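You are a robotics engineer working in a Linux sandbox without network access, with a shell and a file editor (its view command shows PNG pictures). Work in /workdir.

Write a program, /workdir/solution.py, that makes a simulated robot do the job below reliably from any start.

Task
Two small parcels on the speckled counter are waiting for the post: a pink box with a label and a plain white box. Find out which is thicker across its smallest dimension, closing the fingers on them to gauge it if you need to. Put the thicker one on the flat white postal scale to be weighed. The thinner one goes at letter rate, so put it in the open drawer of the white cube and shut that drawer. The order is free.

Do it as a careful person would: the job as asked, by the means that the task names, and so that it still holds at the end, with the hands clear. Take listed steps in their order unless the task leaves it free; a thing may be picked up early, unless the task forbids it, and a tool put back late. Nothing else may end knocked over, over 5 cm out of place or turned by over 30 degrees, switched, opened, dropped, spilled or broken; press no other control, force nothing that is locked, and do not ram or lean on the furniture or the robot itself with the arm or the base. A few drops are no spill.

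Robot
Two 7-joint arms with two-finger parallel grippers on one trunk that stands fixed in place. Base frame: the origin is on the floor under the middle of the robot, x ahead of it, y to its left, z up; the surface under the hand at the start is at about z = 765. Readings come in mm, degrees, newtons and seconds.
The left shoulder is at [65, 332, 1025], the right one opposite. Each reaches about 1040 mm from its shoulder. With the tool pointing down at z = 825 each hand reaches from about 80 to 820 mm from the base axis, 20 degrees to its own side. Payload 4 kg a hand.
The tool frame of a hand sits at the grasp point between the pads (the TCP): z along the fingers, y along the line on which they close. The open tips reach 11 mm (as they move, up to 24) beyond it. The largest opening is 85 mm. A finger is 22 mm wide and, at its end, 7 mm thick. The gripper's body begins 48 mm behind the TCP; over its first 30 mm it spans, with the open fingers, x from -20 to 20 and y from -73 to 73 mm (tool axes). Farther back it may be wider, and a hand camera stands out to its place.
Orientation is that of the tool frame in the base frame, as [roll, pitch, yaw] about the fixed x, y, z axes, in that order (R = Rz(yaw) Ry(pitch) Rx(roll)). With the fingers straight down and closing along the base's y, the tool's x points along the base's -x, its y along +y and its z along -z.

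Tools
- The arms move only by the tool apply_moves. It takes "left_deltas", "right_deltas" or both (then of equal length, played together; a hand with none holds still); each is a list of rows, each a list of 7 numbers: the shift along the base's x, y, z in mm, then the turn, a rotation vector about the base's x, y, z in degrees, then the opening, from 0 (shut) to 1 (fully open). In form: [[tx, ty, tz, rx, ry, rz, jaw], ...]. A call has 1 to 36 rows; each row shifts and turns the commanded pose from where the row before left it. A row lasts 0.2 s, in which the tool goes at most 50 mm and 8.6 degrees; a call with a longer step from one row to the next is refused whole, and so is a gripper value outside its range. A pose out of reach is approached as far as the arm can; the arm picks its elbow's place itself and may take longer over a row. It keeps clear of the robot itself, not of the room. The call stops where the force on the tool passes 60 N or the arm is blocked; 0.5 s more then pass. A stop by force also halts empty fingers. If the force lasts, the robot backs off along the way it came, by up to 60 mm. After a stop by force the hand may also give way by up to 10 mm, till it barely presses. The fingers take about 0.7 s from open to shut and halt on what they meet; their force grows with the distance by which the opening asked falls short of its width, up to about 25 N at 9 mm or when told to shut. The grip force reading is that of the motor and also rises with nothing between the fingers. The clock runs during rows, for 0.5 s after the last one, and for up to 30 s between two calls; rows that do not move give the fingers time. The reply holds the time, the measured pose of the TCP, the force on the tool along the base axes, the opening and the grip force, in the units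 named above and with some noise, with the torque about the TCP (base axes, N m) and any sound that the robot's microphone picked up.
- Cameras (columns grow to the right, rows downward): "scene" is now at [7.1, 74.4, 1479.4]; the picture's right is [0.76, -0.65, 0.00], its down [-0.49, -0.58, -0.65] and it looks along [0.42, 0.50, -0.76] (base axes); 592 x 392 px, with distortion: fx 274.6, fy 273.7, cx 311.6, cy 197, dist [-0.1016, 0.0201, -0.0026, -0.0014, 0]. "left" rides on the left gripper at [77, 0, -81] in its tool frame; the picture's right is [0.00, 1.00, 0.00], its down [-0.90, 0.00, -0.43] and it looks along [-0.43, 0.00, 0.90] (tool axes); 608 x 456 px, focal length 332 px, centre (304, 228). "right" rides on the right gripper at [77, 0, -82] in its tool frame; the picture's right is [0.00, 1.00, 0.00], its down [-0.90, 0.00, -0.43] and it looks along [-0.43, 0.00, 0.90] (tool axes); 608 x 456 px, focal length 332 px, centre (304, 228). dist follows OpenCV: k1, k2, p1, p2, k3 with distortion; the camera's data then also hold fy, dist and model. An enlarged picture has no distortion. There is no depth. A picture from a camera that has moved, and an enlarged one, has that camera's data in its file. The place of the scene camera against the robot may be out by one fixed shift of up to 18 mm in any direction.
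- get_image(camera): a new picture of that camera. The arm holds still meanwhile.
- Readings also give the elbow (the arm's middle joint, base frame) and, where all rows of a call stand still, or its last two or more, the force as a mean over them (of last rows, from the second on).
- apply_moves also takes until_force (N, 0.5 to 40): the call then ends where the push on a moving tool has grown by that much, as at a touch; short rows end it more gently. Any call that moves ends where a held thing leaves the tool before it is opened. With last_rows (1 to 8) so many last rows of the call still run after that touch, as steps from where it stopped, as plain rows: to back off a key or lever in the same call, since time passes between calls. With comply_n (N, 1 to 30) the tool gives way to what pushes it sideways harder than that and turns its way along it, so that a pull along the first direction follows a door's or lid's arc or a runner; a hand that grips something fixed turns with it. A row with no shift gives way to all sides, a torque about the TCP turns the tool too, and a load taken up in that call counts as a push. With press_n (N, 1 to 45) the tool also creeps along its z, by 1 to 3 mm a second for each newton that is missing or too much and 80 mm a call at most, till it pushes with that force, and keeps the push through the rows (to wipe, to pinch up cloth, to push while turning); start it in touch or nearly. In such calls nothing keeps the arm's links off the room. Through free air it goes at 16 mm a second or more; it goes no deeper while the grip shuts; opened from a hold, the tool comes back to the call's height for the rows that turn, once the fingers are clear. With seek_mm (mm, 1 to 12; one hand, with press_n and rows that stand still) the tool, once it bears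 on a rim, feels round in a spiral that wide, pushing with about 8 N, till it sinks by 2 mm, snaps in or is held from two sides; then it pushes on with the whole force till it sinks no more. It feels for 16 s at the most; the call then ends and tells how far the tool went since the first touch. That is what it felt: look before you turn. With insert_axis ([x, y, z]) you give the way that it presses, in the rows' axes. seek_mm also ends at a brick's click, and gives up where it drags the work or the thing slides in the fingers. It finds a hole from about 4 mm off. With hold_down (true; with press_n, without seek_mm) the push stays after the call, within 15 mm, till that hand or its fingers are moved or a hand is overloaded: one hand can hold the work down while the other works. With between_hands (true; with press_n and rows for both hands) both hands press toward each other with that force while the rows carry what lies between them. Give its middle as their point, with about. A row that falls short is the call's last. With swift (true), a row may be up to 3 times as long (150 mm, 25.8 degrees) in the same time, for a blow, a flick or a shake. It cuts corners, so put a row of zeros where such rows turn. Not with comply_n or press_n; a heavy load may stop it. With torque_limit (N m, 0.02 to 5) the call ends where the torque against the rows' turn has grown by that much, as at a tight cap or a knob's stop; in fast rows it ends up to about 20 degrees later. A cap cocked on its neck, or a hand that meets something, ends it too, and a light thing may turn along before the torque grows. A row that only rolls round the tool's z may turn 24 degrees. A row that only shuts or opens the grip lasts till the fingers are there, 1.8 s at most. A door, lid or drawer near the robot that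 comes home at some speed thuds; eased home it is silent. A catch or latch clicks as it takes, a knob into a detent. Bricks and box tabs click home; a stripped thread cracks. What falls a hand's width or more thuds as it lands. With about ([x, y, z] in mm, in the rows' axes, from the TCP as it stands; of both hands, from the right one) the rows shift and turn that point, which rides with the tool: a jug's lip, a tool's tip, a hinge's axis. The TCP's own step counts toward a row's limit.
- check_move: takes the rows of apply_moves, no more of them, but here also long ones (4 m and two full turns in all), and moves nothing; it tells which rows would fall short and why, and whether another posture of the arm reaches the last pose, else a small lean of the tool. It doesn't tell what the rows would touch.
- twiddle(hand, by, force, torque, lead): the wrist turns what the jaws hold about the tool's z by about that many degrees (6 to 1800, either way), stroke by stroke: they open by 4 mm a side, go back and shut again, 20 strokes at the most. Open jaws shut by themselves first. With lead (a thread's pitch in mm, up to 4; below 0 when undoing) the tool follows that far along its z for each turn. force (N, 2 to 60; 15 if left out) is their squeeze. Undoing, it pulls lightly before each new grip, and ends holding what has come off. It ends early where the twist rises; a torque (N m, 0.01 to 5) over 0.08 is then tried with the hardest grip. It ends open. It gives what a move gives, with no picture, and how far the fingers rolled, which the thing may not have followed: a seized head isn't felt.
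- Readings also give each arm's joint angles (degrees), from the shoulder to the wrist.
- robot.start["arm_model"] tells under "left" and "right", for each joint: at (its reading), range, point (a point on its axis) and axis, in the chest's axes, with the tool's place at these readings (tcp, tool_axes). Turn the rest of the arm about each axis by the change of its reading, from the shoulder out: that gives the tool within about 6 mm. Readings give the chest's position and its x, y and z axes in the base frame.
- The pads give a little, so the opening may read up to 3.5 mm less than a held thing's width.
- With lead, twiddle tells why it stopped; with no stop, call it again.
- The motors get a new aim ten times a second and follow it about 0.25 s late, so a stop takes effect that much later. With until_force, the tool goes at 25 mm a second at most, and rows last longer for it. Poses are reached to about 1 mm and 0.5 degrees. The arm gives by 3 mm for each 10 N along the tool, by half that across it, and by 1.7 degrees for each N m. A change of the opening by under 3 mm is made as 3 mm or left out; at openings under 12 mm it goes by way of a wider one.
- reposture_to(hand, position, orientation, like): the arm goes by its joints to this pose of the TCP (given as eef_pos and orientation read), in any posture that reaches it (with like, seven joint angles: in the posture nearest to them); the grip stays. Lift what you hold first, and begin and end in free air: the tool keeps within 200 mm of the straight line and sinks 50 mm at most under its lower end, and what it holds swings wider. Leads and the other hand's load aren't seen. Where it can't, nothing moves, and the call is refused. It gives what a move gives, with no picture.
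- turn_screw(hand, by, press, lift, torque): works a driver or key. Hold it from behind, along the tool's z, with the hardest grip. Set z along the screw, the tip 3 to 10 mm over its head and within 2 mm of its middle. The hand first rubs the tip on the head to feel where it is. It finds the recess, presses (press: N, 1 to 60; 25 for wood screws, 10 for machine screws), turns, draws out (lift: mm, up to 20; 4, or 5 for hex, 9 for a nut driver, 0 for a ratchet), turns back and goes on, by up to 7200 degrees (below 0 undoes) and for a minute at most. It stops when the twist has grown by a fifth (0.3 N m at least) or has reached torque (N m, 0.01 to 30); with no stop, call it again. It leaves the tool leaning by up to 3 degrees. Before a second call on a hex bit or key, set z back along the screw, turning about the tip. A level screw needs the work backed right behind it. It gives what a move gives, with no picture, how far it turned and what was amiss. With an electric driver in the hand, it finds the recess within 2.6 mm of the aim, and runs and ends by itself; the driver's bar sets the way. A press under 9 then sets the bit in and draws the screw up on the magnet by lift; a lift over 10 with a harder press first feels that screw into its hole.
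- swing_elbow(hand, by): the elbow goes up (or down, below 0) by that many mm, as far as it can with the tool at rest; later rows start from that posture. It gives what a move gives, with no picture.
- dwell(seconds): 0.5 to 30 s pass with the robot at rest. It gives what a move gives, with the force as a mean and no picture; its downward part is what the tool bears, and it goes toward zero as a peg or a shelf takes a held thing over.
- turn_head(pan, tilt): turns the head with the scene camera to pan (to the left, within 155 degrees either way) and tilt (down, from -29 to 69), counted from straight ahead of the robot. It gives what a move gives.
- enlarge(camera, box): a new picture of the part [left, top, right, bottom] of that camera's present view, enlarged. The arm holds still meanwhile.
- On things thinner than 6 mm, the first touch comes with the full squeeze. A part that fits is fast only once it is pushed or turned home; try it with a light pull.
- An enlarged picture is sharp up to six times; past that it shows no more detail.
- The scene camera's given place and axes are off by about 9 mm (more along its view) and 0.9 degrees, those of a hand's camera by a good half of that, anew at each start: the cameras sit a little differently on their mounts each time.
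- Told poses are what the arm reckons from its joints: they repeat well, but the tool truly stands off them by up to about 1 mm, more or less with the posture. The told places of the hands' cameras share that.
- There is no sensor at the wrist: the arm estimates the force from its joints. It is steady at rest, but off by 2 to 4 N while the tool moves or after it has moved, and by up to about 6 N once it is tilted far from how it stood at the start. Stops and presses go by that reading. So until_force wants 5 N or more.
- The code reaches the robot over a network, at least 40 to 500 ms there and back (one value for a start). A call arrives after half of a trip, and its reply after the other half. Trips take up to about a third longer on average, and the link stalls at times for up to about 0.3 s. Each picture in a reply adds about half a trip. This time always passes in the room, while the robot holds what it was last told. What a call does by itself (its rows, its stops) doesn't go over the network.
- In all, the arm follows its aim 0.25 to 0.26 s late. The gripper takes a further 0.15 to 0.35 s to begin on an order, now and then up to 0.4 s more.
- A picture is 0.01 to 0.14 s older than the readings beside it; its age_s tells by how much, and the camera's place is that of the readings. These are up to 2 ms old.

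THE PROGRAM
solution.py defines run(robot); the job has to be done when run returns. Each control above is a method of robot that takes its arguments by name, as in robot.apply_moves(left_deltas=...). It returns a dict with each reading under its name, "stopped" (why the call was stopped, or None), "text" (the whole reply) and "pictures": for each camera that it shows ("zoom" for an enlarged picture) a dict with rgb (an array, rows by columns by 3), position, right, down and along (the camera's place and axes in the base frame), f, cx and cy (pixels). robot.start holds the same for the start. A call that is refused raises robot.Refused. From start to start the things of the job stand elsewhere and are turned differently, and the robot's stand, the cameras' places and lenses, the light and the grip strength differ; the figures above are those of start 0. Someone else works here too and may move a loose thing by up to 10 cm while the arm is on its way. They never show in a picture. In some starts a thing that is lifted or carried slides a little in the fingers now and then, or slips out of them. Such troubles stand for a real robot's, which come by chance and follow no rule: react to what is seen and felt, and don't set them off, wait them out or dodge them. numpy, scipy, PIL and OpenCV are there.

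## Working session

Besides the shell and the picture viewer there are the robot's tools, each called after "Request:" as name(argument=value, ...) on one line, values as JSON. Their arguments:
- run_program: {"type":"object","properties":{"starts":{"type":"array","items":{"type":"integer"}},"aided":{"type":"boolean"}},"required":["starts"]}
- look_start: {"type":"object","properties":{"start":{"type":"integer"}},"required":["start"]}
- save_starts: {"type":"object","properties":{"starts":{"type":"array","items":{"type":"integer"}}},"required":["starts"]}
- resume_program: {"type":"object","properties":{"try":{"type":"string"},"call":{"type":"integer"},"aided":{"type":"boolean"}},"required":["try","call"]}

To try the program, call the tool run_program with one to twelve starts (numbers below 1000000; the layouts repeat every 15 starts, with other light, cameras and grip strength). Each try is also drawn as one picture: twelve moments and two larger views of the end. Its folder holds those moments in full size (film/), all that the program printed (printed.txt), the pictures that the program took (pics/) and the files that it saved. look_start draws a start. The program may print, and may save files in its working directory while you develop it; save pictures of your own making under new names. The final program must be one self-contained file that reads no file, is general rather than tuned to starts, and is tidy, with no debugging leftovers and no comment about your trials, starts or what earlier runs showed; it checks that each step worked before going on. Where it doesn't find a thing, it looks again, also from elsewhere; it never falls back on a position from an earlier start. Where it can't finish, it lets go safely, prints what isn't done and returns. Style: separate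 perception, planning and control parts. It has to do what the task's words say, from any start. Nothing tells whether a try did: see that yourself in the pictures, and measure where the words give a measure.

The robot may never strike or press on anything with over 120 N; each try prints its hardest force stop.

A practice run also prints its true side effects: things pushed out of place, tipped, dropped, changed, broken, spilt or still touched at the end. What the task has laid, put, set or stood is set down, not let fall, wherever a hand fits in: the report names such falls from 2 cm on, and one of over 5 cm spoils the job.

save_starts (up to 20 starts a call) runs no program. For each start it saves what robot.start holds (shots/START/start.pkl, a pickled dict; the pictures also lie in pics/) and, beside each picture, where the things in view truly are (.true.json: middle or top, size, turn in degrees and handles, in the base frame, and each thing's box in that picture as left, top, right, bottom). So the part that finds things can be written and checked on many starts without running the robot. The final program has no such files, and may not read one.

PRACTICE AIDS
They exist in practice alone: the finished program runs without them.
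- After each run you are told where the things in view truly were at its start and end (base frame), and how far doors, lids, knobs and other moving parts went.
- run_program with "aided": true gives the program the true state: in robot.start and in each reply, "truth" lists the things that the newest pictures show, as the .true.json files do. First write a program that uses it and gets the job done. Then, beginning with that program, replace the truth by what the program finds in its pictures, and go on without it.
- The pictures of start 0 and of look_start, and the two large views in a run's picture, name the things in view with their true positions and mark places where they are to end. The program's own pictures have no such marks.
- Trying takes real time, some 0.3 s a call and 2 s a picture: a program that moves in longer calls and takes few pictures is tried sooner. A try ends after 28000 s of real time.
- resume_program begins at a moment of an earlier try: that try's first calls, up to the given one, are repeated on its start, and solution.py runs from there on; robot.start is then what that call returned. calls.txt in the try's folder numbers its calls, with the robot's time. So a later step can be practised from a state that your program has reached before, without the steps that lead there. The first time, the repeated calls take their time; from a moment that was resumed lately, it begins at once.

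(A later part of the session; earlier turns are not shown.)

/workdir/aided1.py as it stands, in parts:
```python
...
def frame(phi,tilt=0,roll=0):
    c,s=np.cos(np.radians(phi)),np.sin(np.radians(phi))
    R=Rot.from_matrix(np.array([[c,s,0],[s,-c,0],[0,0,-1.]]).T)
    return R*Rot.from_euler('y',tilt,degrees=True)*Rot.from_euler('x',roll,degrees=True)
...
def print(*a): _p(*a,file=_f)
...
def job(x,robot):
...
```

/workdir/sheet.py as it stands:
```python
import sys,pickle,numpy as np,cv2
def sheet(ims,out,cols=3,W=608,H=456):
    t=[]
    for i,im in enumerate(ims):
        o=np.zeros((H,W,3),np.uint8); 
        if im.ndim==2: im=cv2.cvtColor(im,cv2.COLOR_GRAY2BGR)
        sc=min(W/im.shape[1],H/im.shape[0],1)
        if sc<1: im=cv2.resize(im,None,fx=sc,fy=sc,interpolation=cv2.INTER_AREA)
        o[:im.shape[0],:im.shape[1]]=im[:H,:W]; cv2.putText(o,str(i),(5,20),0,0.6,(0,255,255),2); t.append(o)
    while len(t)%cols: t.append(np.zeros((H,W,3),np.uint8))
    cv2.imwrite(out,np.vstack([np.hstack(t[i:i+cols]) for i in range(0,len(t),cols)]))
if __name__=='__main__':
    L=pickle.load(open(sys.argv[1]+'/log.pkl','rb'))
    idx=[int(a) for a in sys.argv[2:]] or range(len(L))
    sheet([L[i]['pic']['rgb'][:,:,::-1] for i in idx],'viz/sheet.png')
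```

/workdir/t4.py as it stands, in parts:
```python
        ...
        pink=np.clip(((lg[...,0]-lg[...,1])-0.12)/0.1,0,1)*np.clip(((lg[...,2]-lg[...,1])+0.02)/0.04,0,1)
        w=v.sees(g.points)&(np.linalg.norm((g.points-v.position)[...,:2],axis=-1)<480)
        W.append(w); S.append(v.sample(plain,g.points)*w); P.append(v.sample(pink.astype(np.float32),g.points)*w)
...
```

```bash
cd /workdir && cat > src/a_head.py <<'E'
"""Sort two parcels by thickness: the thicker onto the postal scale, the thinner into the drawer.

The left hand does the work and its camera does the looking. The parts are geometry, known shapes,
perception (pictures -> things), planning (things -> hand poses), control (poses -> robot calls)
and the job, which ties them together.
Lengths are in mm, angles in degrees, forces in N, all in the base frame unless said otherwise.
"""
import itertools
from dataclasses import dataclass, replace
from functools import cached_property

import cv2
import numpy as np
from scipy.optimize import least_squares
from scipy.spatial.transform import Rotation

# ======================================================================================================================
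# Geometry
# ======================================================================================================================

UP = np.array([0.0, 0.0, 1.0])
LEVEL = np.array([1.0, 1.0, 0.0])
CORNERS = np.array(list(itertools.product((-0.5, 0.5), repeat=3)))
SHOULDER = np.array([65.0, 332.0, 1025.0])


def turn(axis, degrees):
    """Rotation matrix about 'x', 'y' or 'z'; for an array of angles, one matrix each."""
    vector = np.multiply.outer(degrees, np.eye(3)["xyz".index(axis)])
    return Rotation.from_rotvec(vector, degrees=True).as_matrix()


def bearing(vector):
    return float(np.degrees(np.arctan2(vector[1], vector[0])))


def wrap(angle):
    return (angle + 180) % 360 - 180


def span(a, b):
    """The distance between two points as seen from above."""
    return np.linalg.norm((a - b)[..., :2], axis=-1)


@dataclass(frozen=True)
class Box:
    """A cuboid; the columns of axes are the directions of its three sizes."""
    centre: np.ndarray
    size: np.ndarray
    axes: np.ndarray

    @staticmethod
    def between(xs, ys, zs):
        bounds = np.sort(np.array([xs, ys, zs], float))
        return Box(bounds.mean(1), bounds[:, 1] - bounds[:, 0], np.eye(3))

    def to_world(self, points):
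        return self.centre + np.asarray(points, float) @ self.axes.T

    def to_local(self, points):
        return (np.asarray(points, float) - self.centre) @ self.axes

    def placed(self, origin, axes):
        """This box, given in the frame (origin, axes), in that frame's parent."""
        return Box(origin + axes @ self.centre, self.size, axes @ self.axes)

    def seen_from(self, origin, axes):
        """The inverse of placed."""
        return Box(axes.T @ (self.centre - origin), self.size, axes.T @ self.axes)

    def covers(self, points, margin=0.0):
        """Whether points lie over or under this upright box, widened by the margin."""
        return (np.abs(self.to_local(points)) <= self.size / 2 + margin)[..., :2].all(-1)

    def upright(self):
        """The same cuboid with its most vertical axis last, pointing up, and its shorter side first."""
        up = int(np.abs(self.axes[2]).argmax())
        order = sorted(set(range(3)) - {up}, key=lambda i: self.size[i]) + [up]
        x, z = self.axes[:, order[0]], self.axes[:, up] * np.sign(self.axes[2, up])
        return Box(self.centre, self.size[order], np.column_stack([x, np.cross(z, x), z]))

    @property
    def corners(self):
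        return self.to_world(CORNERS * self.size)

    @property
    def top(self):
        return float(self.corners[:, 2].max())

    @property
    def bottom(self):
        return float(self.corners[:, 2].min())

    @property
    def yaw(self):
        return bearing(self.axes[:, 0])

    @property
    def tilt(self):
        return float(np.degrees(np.arccos(min(1.0, np.abs(self.axes[2]).max()))))


def gaps(movers, obstacles, shifts=np.zeros((1, 3))):
    """For each shift of the moving boxes, their least gap to the obstacles along separating axes."""
    ours, theirs = (np.array([box.axes.T for box in boxes]) for boxes in (movers, obstacles))
    ours, theirs = np.broadcast_arrays(ours[:, None], theirs[None])
    across = np.cross(ours[:, :, :, None], theirs[:, :, None]).reshape(*ours.shape[:2], 9, 3)
    axes = np.concatenate([ours, theirs, across + 1e-9], 2)
    axes /= np.linalg.norm(axes, axis=-1, keepdims=True)
    extent = (np.einsum("moak,mk->moa", np.abs(axes @ ours.swapaxes(2, 3)), [box.size / 2 for box in movers])
              + np.einsum("moak,ok->moa", np.abs(axes @ theirs.swapaxes(2, 3)), [box.size / 2 for box in obstacles]))
    offsets = np.array([[mover.centre - obstacle.centre for obstacle in obstacles] for mover in movers])
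    apart = np.einsum("moak,mok->moa", axes, offsets)[..., None] + axes @ shifts.T
    return (np.abs(apart) - extent[..., None]).max(2).min((0, 1))


@dataclass(frozen=True)
class Pose:
    """A pose of the hand. Heading is the bearing of its camera side; at no tilt and roll the fingers point down."""
    position: np.ndarray
    heading: float
    tilt: float = 0.0
    roll: float = 0.0

    @staticmethod
    def of(position, axes):
        """The pose with these axes, its heading counted from the middle of the wrist's range."""
        roll, pitch, yaw = Rotation.from_matrix(axes).as_euler("xyz", degrees=True)
        position = np.array(position, float)
        middle = bearing(position - SHOULDER)
        return Pose(position, middle + wrap(yaw - middle), -pitch, wrap(roll - 180))

    @cached_property
    def axes(self):
        return Rotation.from_euler("xyz", [self.roll + 180, -self.tilt, self.heading], degrees=True).as_matrix()

    @property
    def angles(self):
        return np.array([self.heading, self.tilt, self.roll])

    @property
    def twist(self):
        """How far the wrist is turned from the middle of its range."""
        return abs(self.heading - bearing(self.position - SHOULDER))

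    def shifted(self, shift):
        return replace(self, position=self.position + shift)

    def at_height(self, height):
        return replace(self, position=self.position * LEVEL + UP * height)

    def carry(self, box):
        """A box that rides with the hand, in the base frame."""
        return box.placed(self.position, self.axes)

    def steps_to(self, goal, stride, swing=6.5):
        """Evenly spaced poses up to the goal, at most so many mm and degrees apart."""
        shift, change = goal.position - self.position, goal.angles - self.angles
        count = int(np.ceil(max(np.linalg.norm(shift) / stride, np.linalg.norm(change) / swing, 1)))
        return [Pose(self.position + shift * share, *(self.angles + change * share))
                for share in np.arange(1, count + 1) / count]


# ======================================================================================================================
# Known shapes: the hand and the furniture. Their places come from the pictures.
# ======================================================================================================================

COUNTER_HEIGHT = 765.0
TRAVEL_HEIGHT = COUNTER_HEIGHT + 240  # the fingers pass over the drawer, the forearm under the lamp
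MAX_OPENING = 85.0
MAX_TWIST = 150.0
SCALE_SIZE = np.array([170.0, 220.0, 17.0])
SCALE_PAN = Box.between((-73, 73), (-52, 88), (0, 9.5))  # in the scale's frame, whose display is towards -y
SCALE_DISPLAY = Box.between((-28, 28), (-98, -76), (8, 9))


def finger_reach(opening):
    """How far the fingertips stand beyond the TCP."""
    return float(np.interp(opening, [0, 20, 40, 60, 72, 85], [24, 23.5, 21.5, 18, 15, 11]))


def hand_parts(opening):
    """The gripper and the wrist as boxes in the tool frame; the fingertips come first, then the rest of the fingers."""
    half, tip = opening / 2, finger_reach(opening)
    knuckle = np.interp(opening, [0, MAX_OPENING], [56, 75])
    return ([Box.between((-11, 11), (side * half, side * (half + 13)), (tip, tip - 38)) for side in (-1, 1)]
            + [Box.between((-19, 19), (side * half, side * (half + 32)), (tip - 36, -50)) for side in (-1, 1)]
            + [Box.between((-20, 20), (-knuckle, knuckle), (-46, -92)),  # linkage
               Box.between((-38, 38), (-38, 38), (-92, -260)),           # body
               Box.between((-48, 48), (-48, 48), (-260, -360)),          # wrist joint
               Box.between((38, 99), (-15, 15), (-77, -125)),            # camera on its stalk
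               Box.between((38, 78), (-48, 48), (-133, -162)),           # housing above the camera
               Box.between((-55, -38), (-15, 15), (-80, -120))])         # block opposite the camera


def finger_parts(opening):
    """What the hand's own camera may see of the gripper, as boxes in the tool frame."""
    inner, tip = max(opening / 2 - 22, 0), finger_reach(opening)
    links = [Box.between((-20, 20), (side * inner, side * 76), (tip - 50, -75)) for side in (-1, 1)]
    return hand_parts(opening)[:4] + links


@dataclass(frozen=True)
class Cube:
    """The white cube. Its frame starts on the counter under its middle; the lower drawer opens towards -x."""
    origin: np.ndarray
    yaw: float
    opening: float

    FRONT, FLOOR, RIM, HALF_INSIDE = -172.0, 21.0, 164.0, 136.0

    def to_world(self, points):
        return self.origin + np.asarray(points, float) @ turn("z", self.yaw).T

    def boxes(self, *bounds):
        return [Box.between(*each).placed(self.origin, turn("z", self.yaw)) for each in bounds]

    @property
    def drawer_face(self):
        return self.FRONT - self.opening

    @property
    def drawer_middle(self):
        """Halfway along the part of the drawer that is open to the top."""
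        return (self.drawer_face + 12 + self.FRONT) / 2

    @property
    def drawer_floor(self):
        inside = (-self.HALF_INSIDE, self.HALF_INSIDE)
        return self.boxes(((self.drawer_face + 12, self.drawer_face + 304), inside, (14, self.FLOOR)))[0]

    @property
    def parts(self):
        face = self.drawer_face
        return self.boxes(((face, face + 11), (-148, 148), (14, 170)),                       # drawer front
                          ((face - 31, face), (-35, 35), (85, 99)),                          # its handle
                          ((face, -160), (-144, -self.HALF_INSIDE), (14, self.RIM)),         # drawer sides
                          ((face, -160), (144, self.HALF_INSIDE), (14, self.RIM)),
                          ((-160, 160), (-162, -148), (0, 346)),                             # sides of the case
                          ((-160, 160), (162, 148), (0, 346)),
                          ((self.FRONT, 160), (-150, 150), (174, 346)),                      # upper drawer
                          ((self.FRONT - 31, self.FRONT), (-35, 35), (245, 259)),            # its handle
                          ((-182, 160), (-179, 162), (346, 800)),                            # things on top
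                          ((-420, 160), (118, 400), (285, 800)))                             # basket on the wall

    @staticmethod
    def outline(openings):
        """For each opening, the edges that show from above, ahead and the right, as pairs of points."""
        case = [((-160, -162, 0), (0, -162, 0)), ((0, -162, 0), (160, -162, 0)),
                ((-160, -162, 0), (-160, -162, 170)), ((-160, -162, 170), (-160, -162, 346)),
                ((-172, -148, 174), (-172, -148, 330)), ((-172, -148, 174), (-172, 0, 174))]
        sides = [((-160, y, z), (-160, y, z)) for y, z in ((-143, 16), (-143, 163), (-137, 163), (143, 163))]
        front = [((x, y, 170), (x, y + 148, 170)) for x in (-172, -163) for y in (-148, 0)]
        front += [((x, -148, 14), (x, -148, 170)) for x in (-171, -162)]
        slides = np.array([(0, 0)] * len(case) + [(1, 0)] * len(sides) + [(1, 1)] * len(front))
        return np.array(case + sides + front, float) - np.multiply.outer(openings, slides[..., None] * [1, 0, 0])


@dataclass
class Scene:
    """Where the things were last seen; the parcels go by their colours."""
    cube: Cube
    scale: Box
    parcels: dict

    @property
    def pan(self):
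        return SCALE_PAN.placed(self.scale.centre, self.scale.axes)

    def obstacles(self, apart_from=None, above=COUNTER_HEIGHT):
        """The things that stand higher than a surface at this level, but for one of the parcels."""
        others = [box for colour, box in self.parcels.items() if colour != apart_from]
        return [box for box in self.cube.parts + [self.scale] + others if box.top > above + 8]

    def ground(self, points):
        """The height of the surface that a parcel would rest on at these points."""
        surfaces = [self.scale, self.cube.drawer_floor]
        return np.select([box.covers(points) for box in surfaces], [box.top for box in surfaces], COUNTER_HEIGHT)
E
cat > src/b_view.py <<'E'


# ======================================================================================================================
# Perception: pictures and their calibration
# ======================================================================================================================

def blur(image, sigma):
    return cv2.GaussianBlur(image, (0, 0), sigma)


def disc(radius):
    return cv2.getStructuringElement(cv2.MORPH_ELLIPSE, (2 * radius + 1, 2 * radius + 1))


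def gradients(image):
    return cv2.Sobel(image, cv2.CV_32F, 1, 0, scale=1 / 8), cv2.Sobel(image, cv2.CV_32F, 0, 1, scale=1 / 8)


@dataclass(frozen=True, eq=False)
class View:
    """One picture of the hand camera, with the maps worked out from it."""
    picture: dict
    hand: Pose
    opening: float
    mount: np.ndarray  # the camera's mounting error in its own frame: shift and rotation vector
    blinds: tuple = ()  # boxes that block the sight

    @cached_property
    def camera(self):
        """Place and axes of the camera."""
        axes = np.column_stack([self.picture[name] for name in ("right", "down", "along")])
        return (self.picture["position"] + axes @ self.mount[:3],
                axes @ Rotation.from_rotvec(self.mount[3:], degrees=True).as_matrix())

    @cached_property
    def middle(self):
        return np.array([self.picture["cx"], self.picture["cy"]]) - 0.5

    def project(self, points):
        position, axes = self.camera
        local = (points - position) @ axes
        return self.middle + self.picture["f"] * local[..., :2] / np.maximum(local[..., 2:], 1.0)

    def on_counter(self, pixels):
        """Where the rays through these pixels meet the counter."""
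        position, axes = self.camera
        rays = np.column_stack([(pixels - self.middle) / self.picture["f"], np.ones(len(pixels))]) @ axes.T
        return position[:2] + rays[:, :2] * (COUNTER_HEIGHT - position[2]) / rays[:, 2:]

    def sample(self, image, points):
        """Values of a map of this picture at a two-dimensional array of points; zero outside it."""
        return cv2.remap(image, self.project(points).astype(np.float32), None, cv2.INTER_LINEAR)

    def sees(self, points):
        return self.sample(self.free.astype(np.float32), points) > 0.99

    def silhouette(self, boxes):
        mask = np.zeros(self.grey.shape, np.uint8)
        for box in boxes:
            pixels = np.clip(self.project(box.corners), -3000, 3000).astype(np.int32)
            cv2.fillConvexPoly(mask, cv2.convexHull(pixels), 1)
        return mask

    @cached_property
    def rgb(self):
        return np.asarray(self.picture["rgb"], np.float32)

    @cached_property
    def grey(self):
        return np.log(self.rgb.mean(2) + 10)

    @cached_property
    def free(self):
        """True where neither the dark fingers nor the blinds are in the way."""
        near = self.silhouette(map(self.hand.carry, finger_parts(self.opening)))
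        shade = blur(self.rgb.max(2), 1.0)
        dark = (shade < 1.4 * np.percentile(shade[near > 0], 25) + 10).astype(np.uint8) & cv2.dilate(near, disc(15))
        hidden = cv2.morphologyEx(dark, cv2.MORPH_CLOSE, disc(12)) | self.silhouette(self.blinds)
        return np.pad(cv2.dilate(hidden, disc(5))[2:-2, 2:-2] == 0, 2)

    @cached_property
    def tint(self):
        """Red and blue against green, free of the picture's colour cast."""
        colour = np.log(blur(self.rgb, 1.0) + 10)
        tint = colour[..., ::2] - colour[..., 1:2]
        return tint - np.median(tint[self.free], 0)

    @cached_property
    def pink_patches(self):
        """Masks of the pink things, and of the labels on them."""
        bare = (self.tint[..., 0] > 0.18) & (self.tint[..., 1] > 0.01) & self.free
        bare = cv2.morphologyEx(bare.astype(np.uint8), cv2.MORPH_OPEN, np.ones((3, 3), np.uint8))
        whole = bare.copy()
        for outline in cv2.findContours(bare, cv2.RETR_EXTERNAL, cv2.CHAIN_APPROX_SIMPLE)[0]:
            cv2.fillConvexPoly(whole, cv2.convexHull(outline), 1)
        inner = cv2.erode(whole, disc(2))
        return whole, (cv2.dilate(inner & (1 - bare), disc(4)) & inner) > 0

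    @cached_property
    def pink(self):
        """One where the picture shows a pink thing."""
        return blur(self.pink_patches[0].astype(np.float32), 1.5)

    @cached_property
    def white(self):
        """One where the picture shows a plain surface that is not pink: no speckles, at most straight edges."""
        dx, dy = gradients(blur(self.grey, 1.3))
        xx, xy, yy = (blur(product, 2.5) for product in (dx * dx, dx * dy, dy * dy))
        speckle = np.sqrt(np.maximum((xx + yy) / 2 - np.hypot((xx - yy) / 2, xy), 0))
        grain = np.percentile(speckle[self.free], 5)
        return np.clip((grain + 0.0035 - speckle) / 0.002, 0, 1).astype(np.float32) * (1 - self.pink)

    @cached_property
    def edges(self):
        """Per pixel, an edge's direction as a doubled angle, whatever its contrast, and whether it is in sight.

        There is one map for each slack, the blur in pixels that lets a rough guess feel an edge.
        """
        slopes = [gradients(blur(self.grey, 1.0)), gradients(blur(self.tint[..., 0], 0.7))]
        power = sum(dx * dx + dy * dy for dx, dy in slopes)
        scale = (self.free & ~self.pink_patches[1]) / (0.5 * power + blur(power, 2.5) + 0.005 ** 2)
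        sharp = np.dstack([sum(dx * dx - dy * dy for dx, dy in slopes) * scale,
                           sum(2 * dx * dy for dx, dy in slopes) * scale, self.free]).astype(np.float32)
        return {0: sharp, **{slack: blur(sharp, slack) for slack in (1.5, 3)}}


def grid(height, cell):
    """A level raster of points over the stretch of counter that the left hand can work on."""
    xs, ys = np.meshgrid(np.arange(120.0, 900.0, cell), np.arange(-200.0, 1020.0, cell))
    return np.dstack([xs, ys, np.full(xs.shape, height)])


def speckle_features(view, cell=1.5):
    """Places on the counter and descriptors of distinctive spots, looked for in a plan view of the picture."""
    points = grid(COUNTER_HEIGHT, cell)
    plan = view.sample(view.grey, points)
    contrast = np.clip(128 + 500 * (plan - blur(plan, 8)), 0, 255).astype(np.uint8)
    usable = cv2.erode(view.sees(points).astype(np.uint8), disc(12))
    spots, descriptors = cv2.SIFT_create(1500, enable_precise_upscale=True).detectAndCompute(contrast, usable)
    return points[0, 0] + cell * np.array([(*spot.pt, 0) for spot in spots]).reshape(-1, 3), descriptors


def calibrate_mount(views):
    """The camera's mounting error at which the counter's speckles coincide in all views."""
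    features = [speckle_features(view) for view in views]
    pairs = []
    for a, b in itertools.combinations(range(len(views)), 2):
        (places_a, found_a), (places_b, found_b) = features[a], features[b]
        if min(len(places_a), len(places_b)) < 2:
            continue
        matches = [(best.queryIdx, best.trainIdx) for best, second in cv2.BFMatcher().knnMatch(found_a, found_b, k=2)
                   if best.distance < 0.75 * second.distance
                   and span(places_a[best.queryIdx], places_b[best.trainIdx]) < 80]
        if len(matches) >= 8:
            i, j = np.array(matches)[::1 + len(matches) // 60].T
            pairs.append((a, views[a].project(places_a[i]), b, views[b].project(places_b[j])))

    def misfit(mount, tolerance):
        tried = [replace(view, mount=mount) for view in views]
        misses = [(tried[a].on_counter(in_a) - tried[b].on_counter(in_b)).ravel() for a, in_a, b, in_b in pairs]
        forgiven = [np.sign(miss) * np.sqrt(np.log1p((miss / tolerance) ** 2)) for miss in misses]
        return np.concatenate(forgiven + [mount / [2, 2, 2, 0.25, 0.25, 0.25]])

    mount = np.zeros(6)
    for tolerance in (8.0, 1.5):
        mount = least_squares(misfit, mount, args=(tolerance,)).x
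    return mount
E
cat > src/c_fit.py <<'E'


# ======================================================================================================================
# Perception: fitting shapes to pictures. Support is about 0 for nothing and towards 1 for a clear sight of the shape.
# ======================================================================================================================

BOX_EDGES = np.array([(i, i | bit) for i in range(8) for bit in (1, 2, 4) if not i & bit])
BOX_EDGE_FACES = np.sign(CORNERS[BOX_EDGES].sum(1))
EDGE_STOPS = np.linspace(0.1, 0.9, 9, dtype=np.float32)


def edge_support(view, ends, slack):
    """For line segments between pairs of pixels: how well the picture's edges back each, and how much each counts."""
    starts = ends[..., 0, :].astype(np.float32)
    along = ends[..., 1, :].astype(np.float32) - starts
    length = np.linalg.norm(along, axis=-1) + 1e-6
    pixels = starts[..., None, :] + along[..., None, :] * EDGE_STOPS[:, None]
    found = cv2.remap(view.edges[slack], pixels.reshape(len(ends), -1, 2), None, cv2.INTER_LINEAR)
    found = np.einsum("nekc->nec", found.reshape(*length.shape, -1, 3)) / len(EDGE_STOPS)
    dx, dy = along[..., 0] / length, along[..., 1] / length
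    weight = np.minimum(length / 50, 1)
    return (found[..., 0] * (dy * dy - dx * dx) - found[..., 1] * 2 * dx * dy) * weight, found[..., 2] * weight


def box_support(views, colour, centres, sizes, axes, slack):
    """The support for each of many cuboids, from their visible edges and the colour within their outlines."""
    corners = centres[:, None] + (CORNERS * sizes[:, None]) @ axes.transpose(0, 2, 1)
    support, weight = np.zeros(len(centres)), np.ones(len(centres))
    for view in views:
        eye = np.einsum("ni,nij->nj", view.camera[0] - centres, axes)
        facing = (BOX_EDGE_FACES * eye[:, None] > sizes[:, None] / 2).any(-1)
        pixels = view.project(corners)
        backed, counts = ((part * facing).sum(1) for part in edge_support(view, pixels[:, BOX_EDGES], slack))
        inside = (0.55 * pixels + 0.45 * pixels.mean(1, keepdims=True)).astype(np.float32)
        filled = cv2.remap(getattr(view, colour), inside, None, cv2.INTER_LINEAR, borderValue=1).mean(1)
        support += backed - 0.25 * (1 - filled) * counts
        weight += counts
    return support / weight


def cube_support(views, guesses, slack):
    """The support for the cube at each row of x, y, yaw and drawer opening."""
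    ends = Cube.outline(guesses[:, 3]) @ turn("z", guesses[:, 2]).transpose(0, 2, 1)[:, None]
    ends += (guesses[:, :3] * LEVEL + UP * COUNTER_HEIGHT)[:, None, None]
    backed, counts = np.sum([edge_support(view, view.project(ends), slack) for view in views], (0, 3))
    return backed / (counts + 6)


def maximise(score, spread, rounds=9, trials=240):
    """Cross-entropy search round zero for the parameters that score best; those with no spread stay zero."""
    random, free = np.random.default_rng(0), np.flatnonzero(spread)
    best, scatter = np.zeros(len(spread)), np.diag(np.asarray(spread, float)[free] ** 2)
    for _ in range(rounds):
        tried = np.tile(best, (trials, 1))
        tried[1:, free] += random.multivariate_normal(np.zeros(len(free)), scatter, trials - 1, method="cholesky")
        elite = tried[np.argsort(score(tried))[-trials // 10:]]
        best, scatter = elite.mean(0), 0.3 * scatter + 0.7 * np.cov(elite[:, free].T)
    return best, float(score(best[None])[0])


def varied(box, changes):
    """Centres, sizes and axes of a box after rows of shift, turn and growth (from its foot up) in its own axes."""
    sizes = np.maximum(box.size + changes[:, 6:], 8)
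    centres = box.to_world(changes[:, :3] + UP * (sizes - box.size) / 2)
    return centres, sizes, box.axes @ Rotation.from_rotvec(changes[:, 3:6], degrees=True).as_matrix()


def fit_box(views, colour, box, shift, twist, growth=(0, 0, 0), slacks=(1.5, 0), trials=240):
    """The best-supported cuboid within about this shift, twist and growth of a guess, and its support."""
    spread = np.array([*shift, *twist, *growth], float)
    for slack in slacks:
        change, support = maximise(lambda changes: box_support(views, colour, *varied(box, changes), slack),
                                   spread, trials=trials)
        box, spread = Box(*(part[0] for part in varied(box, change[None]))), 0.4 * spread
    return box, support


def fit_size(views, colour, box):
    """Like fit_box for a standing cuboid, but first tries each face over a long way, one at a time."""
    for axis, side in 2 * [(0, 1), (0, -1), (1, 1), (1, -1), (2, 0)]:
        changes = np.zeros((71, 9))
        changes[:, 6 + axis] = np.arange(-35, 36)
        changes[:, axis] = side * changes[:, 6 + axis] / 2
        options = varied(box, changes)
        best = box_support(views, colour, *options, 0).argmax()
        box = Box(*(part[best] for part in options))
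    box, support = fit_box(views, colour, box, (1.5, 1.5, 0), (0, 0, 2), (2, 2, 2), slacks=(0,))
    return box.upright(), support


def fit_cube(views, cube, spread):
    guess, spread = np.array([*cube.origin[:2], cube.yaw, cube.opening]), np.array(spread, float)
    for slack in (1.5, 0):
        change, support = maximise(lambda changes: cube_support(views, guess + changes, slack), spread)
        guess, spread = guess + change, 0.4 * spread
    return Cube(np.array([*guess[:2], COUNTER_HEIGHT]), *guess[2:]), support


def best_guesses(views, colour, feet, sizes, count):
    """Of upright cuboids with these sizes on these spots, turned at random, the few best that are not alike."""
    yaws = np.random.default_rng(1).uniform(0, 180, len(feet))
    centres, axes = feet + UP * sizes / 2, turn("z", yaws)
    rough = np.concatenate([box_support(views, colour, centres[batch], sizes[batch], axes[batch], 3)
                            for batch in np.array_split(np.arange(len(feet)), 1 + len(feet) // 2000)])
    guesses = []
    for _ in range(count):
        i = rough.argmax()
        guesses.append(Box(centres[i], sizes[i], axes[i]))
        rough[(np.linalg.norm(centres - centres[i], axis=1) < 12) & (np.abs(wrap(2 * (yaws - yaws[i]))) < 24)] = -1
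    return guesses


def best_of(fits):
    return max(fits, key=lambda fit: fit[1], default=(None, 0.0))
E
cat > src/d_find.py <<'E'


# ======================================================================================================================
# Perception: finding the things of the job. Each function returns None for what it does not see clearly.
# ======================================================================================================================

CLEAR_SUPPORT = 0.5
TRACK_SUPPORT = 0.43
HELD_SUPPORT = 0.27
CUBE_SUPPORT = 0.4


def colour_votes(views, colour, points):
    """For a raster of points, the share of the near views that show the colour there."""
    sees = [view.sees(points) & (span(points, view.camera[0]) < 480) for view in views]
    votes = sum(seen * view.sample(getattr(view, colour), points) for view, seen in zip(views, sees))
    return (votes / np.maximum(sum(sees), 2)).astype(np.float32)


def peaks(points, strength, count, apart):
    """The places on the counter under the highest values of a map, at least so far apart."""
    places = []
    while len(places) < count and strength.max() > 0:
        places.append(points.reshape(-1, 3)[strength.argmax()] * LEVEL + UP * COUNTER_HEIGHT)
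        strength = np.where(span(points, places[-1]) < apart, 0, strength)
    return places


def scattered(place, deviation, count):
    return place + np.random.default_rng(2).normal(0, deviation, (count, 3)) * LEVEL


def find_cube(views):
    guesses = np.array(list(itertools.product(range(480, 820, 8), range(640, 1000, 8), (-6, 0, 6), (170, 200, 230))))
    rough = np.concatenate([cube_support(views, batch, 3) for batch in np.array_split(guesses, 30)])
    fits = []
    for _ in range(8):
        x, y, yaw, opening = guess = guesses[rough.argmax()]
        fits.append(fit_cube(views, Cube(np.array([x, y, COUNTER_HEIGHT]), yaw, opening), (6, 5, 2, 10)))
        rough[np.abs(guesses - guess).max(1) < 12] = -1
    cube, support = best_of(fits)
    return track_cube(views, cube) if support > CUBE_SUPPORT else None


def track_cube(views, cube):
    """The cube close to where it was; its doubled edges call for several guesses."""
    guesses = [replace(cube, origin=cube.to_world([shift, 0, 0]), opening=cube.opening + shift + slide)
               for shift in (-10, 0, 10) for slide in (-9, 0, 9)]
    cube, support = best_of(fit_cube(views, guess, (2, 3, 0.5, 3)) for guess in guesses)
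    return cube if support > CUBE_SUPPORT else None


def drawer_opening(views, cube):
    """How far the drawer of a cube at a known place stands open."""
    guesses = np.array([(*cube.origin[:2], cube.yaw, opening) for opening in range(0, 240)])
    return float(guesses[cube_support(views, guesses, 0).argmax(), 3])


def find_scale(views):
    """The scale, with its display, which is the darker end, towards its own -y."""
    points = grid(COUNTER_HEIGHT + SCALE_SIZE[2], 3)
    votes = colour_votes(views, "white", points)
    scale, support = best_of(
        fit_box(views, "white", guess, (6, 6, 0), (0, 0, 3))
        for place in peaks(points, cv2.blur(votes, (55, 55)) - cv2.blur(votes, (95, 95)), 5, 120)
        for guess in best_guesses(views, "white", scattered(place, 16, 3000), np.tile(SCALE_SIZE, (3000, 1)), 3))
    if support < CLEAR_SUPPORT:
        return None

    def display_brightness(box):
        patch = box.to_world(SCALE_DISPLAY.to_world(np.concatenate([CORNERS, CORNERS / 2]) * SCALE_DISPLAY.size))[None]
        return -sum((view.sees(patch) * (1 - view.sample(view.white, patch))).sum() for view in views)

    return min(scale, replace(scale, axes=scale.axes @ turn("z", 180)), key=display_brightness)


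def track_scale(view, scale):
    scale, support = fit_box([view], "white", scale, (3, 3, 0), (0, 0, 1))
    return scale if support > HELD_SUPPORT else None


def find_parcel(views, colour, cube, scale):
    """The parcel of this colour on the counter, with its three sizes measured."""
    points = grid(COUNTER_HEIGHT, 3)
    votes = [colour_votes(views, colour, points + UP * height) for height in (15, 50)]
    strength = np.max([blur(vote, 5) - blur(vote, 16) for vote in votes], 0) - 0.1
    taken = np.any([box.covers(points, 10) for box in [scale, cube.drawer_floor] + cube.parts], 0)
    sizes = np.random.default_rng(3).uniform([20, 50, 15], [80, 120, 125], (5000, 3))
    fits = []
    for place in peaks(points, strength * ~taken, 8, 50):
        guesses = best_guesses(views, colour, scattered(place, 8, len(sizes)), sizes, 5)
        rough, _ = best_of(fit_box(views, colour, guess, (4, 4, 0), (0, 0, 6), (8, 8, 8)) for guess in guesses)
        box, support = fit_size(views, colour, rough)
        if 12 < box.size.min() and box.size.max() < 160:
            fits.append((box, support))
        if best_of(fits)[1] > CLEAR_SUPPORT + 0.15:
            break
    box, support = best_of(fits)
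    return box if support > CLEAR_SUPPORT else None


def refind_parcel(views, colour, scene, near, radius):
    """A measured parcel anywhere round a point: on any of its faces, on any surface, or leaning on something."""
    points = grid(COUNTER_HEIGHT + 25, 3)
    cells = points[(colour_votes(views, colour, points) > 0.55) & (span(points, near) < radius)]
    if len(cells) < 10:
        return None
    random = np.random.default_rng(4)
    count = int(np.clip(15 * len(cells), 6000, 80000))
    feet = scattered(cells[random.integers(len(cells), size=count)], 4, count)
    feet[:, 2] = scene.ground(feet)
    size = scene.parcels[colour].size
    sizes = np.array([np.roll(size, turns) for turns in range(3)])[random.integers(3, size=count)]
    fits = [fit_box(views, colour, guess, (6, 6, 1.5), (0, 0, 6))
            for guess in best_guesses(views, colour, feet, sizes, 12)]
    flat, flat_support = best_of(fits)
    leaning, support = best_of(fit_box(views, colour, box, (8, 8, 8), (10, 10, 6), slacks=(3, 1.5, 0), trials=600)
                               for box, _ in sorted(fits, key=lambda fit: -fit[1])[:5])
    if support < flat_support + 0.04 or leaning.tilt < 3:
        leaning, support = flat, flat_support
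    return leaning.upright() if support > CLEAR_SUPPORT else None


def track_parcel(view, colour, box):
    """The parcel if it is within a few mm of where it was."""
    box, support = fit_box([view], colour, box, (3.5, 3.5, 0), (0, 0, 2.5))
    return box if support > TRACK_SUPPORT else None


def track_held(view, colour, held):
    """The parcel between the fingers, in the tool frame; it may have slid along them or swung about the pads."""
    order = np.abs(held.axes).argmax(1)
    axes = held.axes[:, order] * np.sign(held.axes[range(3), order])
    guess = view.hand.carry(Box(held.centre, held.size[order], axes))
    box, support = fit_box([view], colour, guess, (5, 1.5, 9), (0, 5, 1), slacks=(3, 1.5), trials=500)
    return box.seen_from(view.hand.position, view.hand.axes) if support > HELD_SUPPORT else None
E
cat > dev.py <<'E'
import pickle,glob,time,os,sys
import numpy as np
for _f in sorted(glob.glob('/workdir/src/[a-y]_*.py')): exec(compile(open(_f).read(),_f,'exec'))
from sheet import sheet
RUNS=sorted(glob.glob('/workdir/runs/00[57]_*'),key=lambda d:int(d.split('start')[1]))
def mkview(l,mount=np.zeros(6)):
    s=l['state']; R=Rotation.from_euler('xyz',s['left_orientation'],degrees=True).as_matrix()
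    return View(l['pic'],Pose.of(s['left_eef_pos'],R),s['left_gripper_width'],mount)
def load(d): return pickle.load(open(d+'/log.pkl','rb'))
def calib(d,L,redo=False):
    f=d+'/calib2.pkl'
    if redo or not os.path.exists(f): pickle.dump(calibrate_mount([mkview(l) for l in L if l['tag']=='survey']),open(f,'wb'))
    return pickle.load(open(f,'rb'))
def tbox(t): return Box(np.array(t['centre'],float),np.array(t['size'],float),turn('z',t['yaw']))
def draw(v,boxes,col=(0,255,0),im=None):
    if im is None:
        im=np.ascontiguousarray((255*(v.rgb[:,:,::-1]/255)**.8).astype(np.uint8))
    for b in boxes:
        p=v.project(b.corners)
        for i,j in BOX_EDGES: cv2.line(im,tuple(np.clip(p[i]*8,-1e5,1e5).astype(int).tolist()),tuple(np.clip(p[j]*8,-1e5,1e5).astype(int).tolist()),col,1,cv2.LINE_AA,3)
    return im
np.set_printoptions(precision=1,suppress=True,linewidth=200)
E
cat > t13.py <<'E'
from dev import *
for d in RUNS:
    L=load(d); t=time.time(); m=calib(d,L,True)
    V=[mkview(l,m) for l in L if l['tag']=='survey']; K=L[7]['known']
    cube=find_cube(V); scale=find_scale(V)
    P={c:find_parcel(V,c,cube,scale) for c in('pink','white')}
    sc=Scene(cube,scale,P); c=np.array(K['white cube lower drawer']['centre'])
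    out=[f"cube {cube.origin[:2]-[c[0]+232,c[1]]} {cube.opening:.0f} pan {sc.pan.centre+[0,0,4.75]-K['postal scale pan']['top']}"]
    for col,n in(('pink','clip box'),('white','tag pack')):
        b=tbox(L[6]['known'][n]); out.append(f'{(P[col].centre-b.centre)[:2]} {P[col].size} {wrap(2*(P[col].yaw-b.yaw))/2:.1f}')
    S=[mkview(l,m) for l in L if l['tag']=='shut']
    op=[drawer_opening([v],cube) for v in S[1:]+[mkview(L[7],m)]]
    print(d[-7:],*out,op,f't={time.time()-t:.0f}',sep=' | ',flush=True)
E
python3 t13.py
```

```text
_start0 | cube [-0.5 -1.3] 201 pan [-0.3 -2.4  0. ] | [-0.2 -2.5] [60.2 89.9 23.5] 0.6 | [ 0.2 -2.7] [48.6 88.  99. ] -0.6 | [2.0, 2.0, 200.0] | t=17
_start1 | cube [-2.4 -1. ] 201 pan [-2.2 -1.9  0. ] | [-2.2 -1.8] [60.2 89.7 23.5] 0.0 | [-1.1 -1.5] [48.  87.2 99.7] 0.5 | [3.0, 3.0, 200.0] | t=17
_start2 | cube [-0.2  1.6] 201 pan [ 0.1 -1.   0. ] | [ 0.5 -0.5] [60.2 88.7 24.4] -0.1 | [-0.4 -1.5] [48.2 89.  98.9] -0.7 | [3.0, 0.0, 201.0] | t=26
_start3 | cube [0.6 1.9] 201 pan [1.  1.1 0. ] | [1. 1.] [61.  90.1 24. ] -0.2 | [1.2 1.3] [47.8 88.5 98.6] 0.8 | [9.0, 1.0, 199.0] | t=17
_start4 | cube [-0.1  1.3] 200 pan [-0.4  0.8  0. ] | [-0.1  1.1] [60.2 89.1 23.9] -0.1 | [-0.3  1.2] [48.4 88.1 99.2] 0.3 | [4.0, 1.0, 200.0] | t=17
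_start5 | cube [-1.7  1.8] 201 pan [-1.4  0.9  0. ] | [-1.2  1.1] [60.4 89.3 24. ] 0.1 | [-1.4  0.7] [48.8 88.7 98.7] 0.5 | [6.0, 0.0, 200.0] | t=17
_start6 | cube [-0.  -0.1] 201 pan [-0.4 -0.9  0. ] | [-0.3 -0.8] [60.1 89.6 24.1] 0.4 | [-0.6 -0.8] [48.3 88.4 98.9] -0.2 | [8.0, 1.0, 201.0] | t=17
_start7 | cube [1.  1.6] 201 pan [1.3 0.6 0. ] | [1.4 0.8] [60.6 89.9 23.9] 0.2 | [1.1 0.8] [48.9 88.1 99. ] 0.4 | [3.0, 1.0, 200.0] | t=18
_start8 | cube [-0.8  2.2] 201 pan [-0.5  1.2  0. ] | [-0.6  1.1] [59.8 89.8 23.6] 0.0 | [-0.8  0.7] [48.3 88.1 99. ] 0.4 | [3.0, 2.0, 201.0] | t=17
_start9 | cube [1.2 0.1] 201 pan [ 1.3 -1.   0. ] | [ 1.5 -0.5] [60.4 89.4 23.7] 0.5 | [ 1.1 -0.8] [48.3 88.7 99.2] 0.2 | [4.0, 2.0, 200.0] | t=17
start10 | cube [-0.6 -2. ] 201 pan [-0.4 -3.3  0. ] | [-0.3 -2.8] [60.1 88.8 24.1] 0.7 | [-0.2 -2.8] [48.3 88.3 99.2] -0.6 | [3.0, 3.0, 200.0] | t=18
start11 | cube [1.2 1.8] 200 pan [1.4 0.5 0. ] | [1.7 0.7] [60.6 88.8 24. ] 0.2 | [1.  0.8] [47.8 88.5 98.4] -0.2 | [8.0, 2.0, 200.0] | t=16
start12 | cube [-1.4 -0.8] 201 pan [-1.6 -1.7  0. ] | [-1.3 -1.7] [60.  89.  23.9] 0.6 | [-1.3 -1.7] [48.4 88.3 99.5] 0.1 | [2.0, 2.0, 200.0] | t=19
start13 | cube [-2.4  1.5] 201 pan [-1.6  0.5  0. ] | [-1.8  0.2] [59.8 90.  23.7] -0.4 | [-1.2  0.7] [48.4 87.  98.9] 0.1 | [4.0, 2.0, 201.0] | t=18
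start14 | cube [0.9 0.2] 201 pan [ 1.  -0.5  0. ] | [ 1.  -0.9] [59.5 89.2 23.9] -0.3 | [ 1. -1.] [48.7 88.2 98.9] -0.4 | [8.0, 2.0, 200.0] | t=20
```

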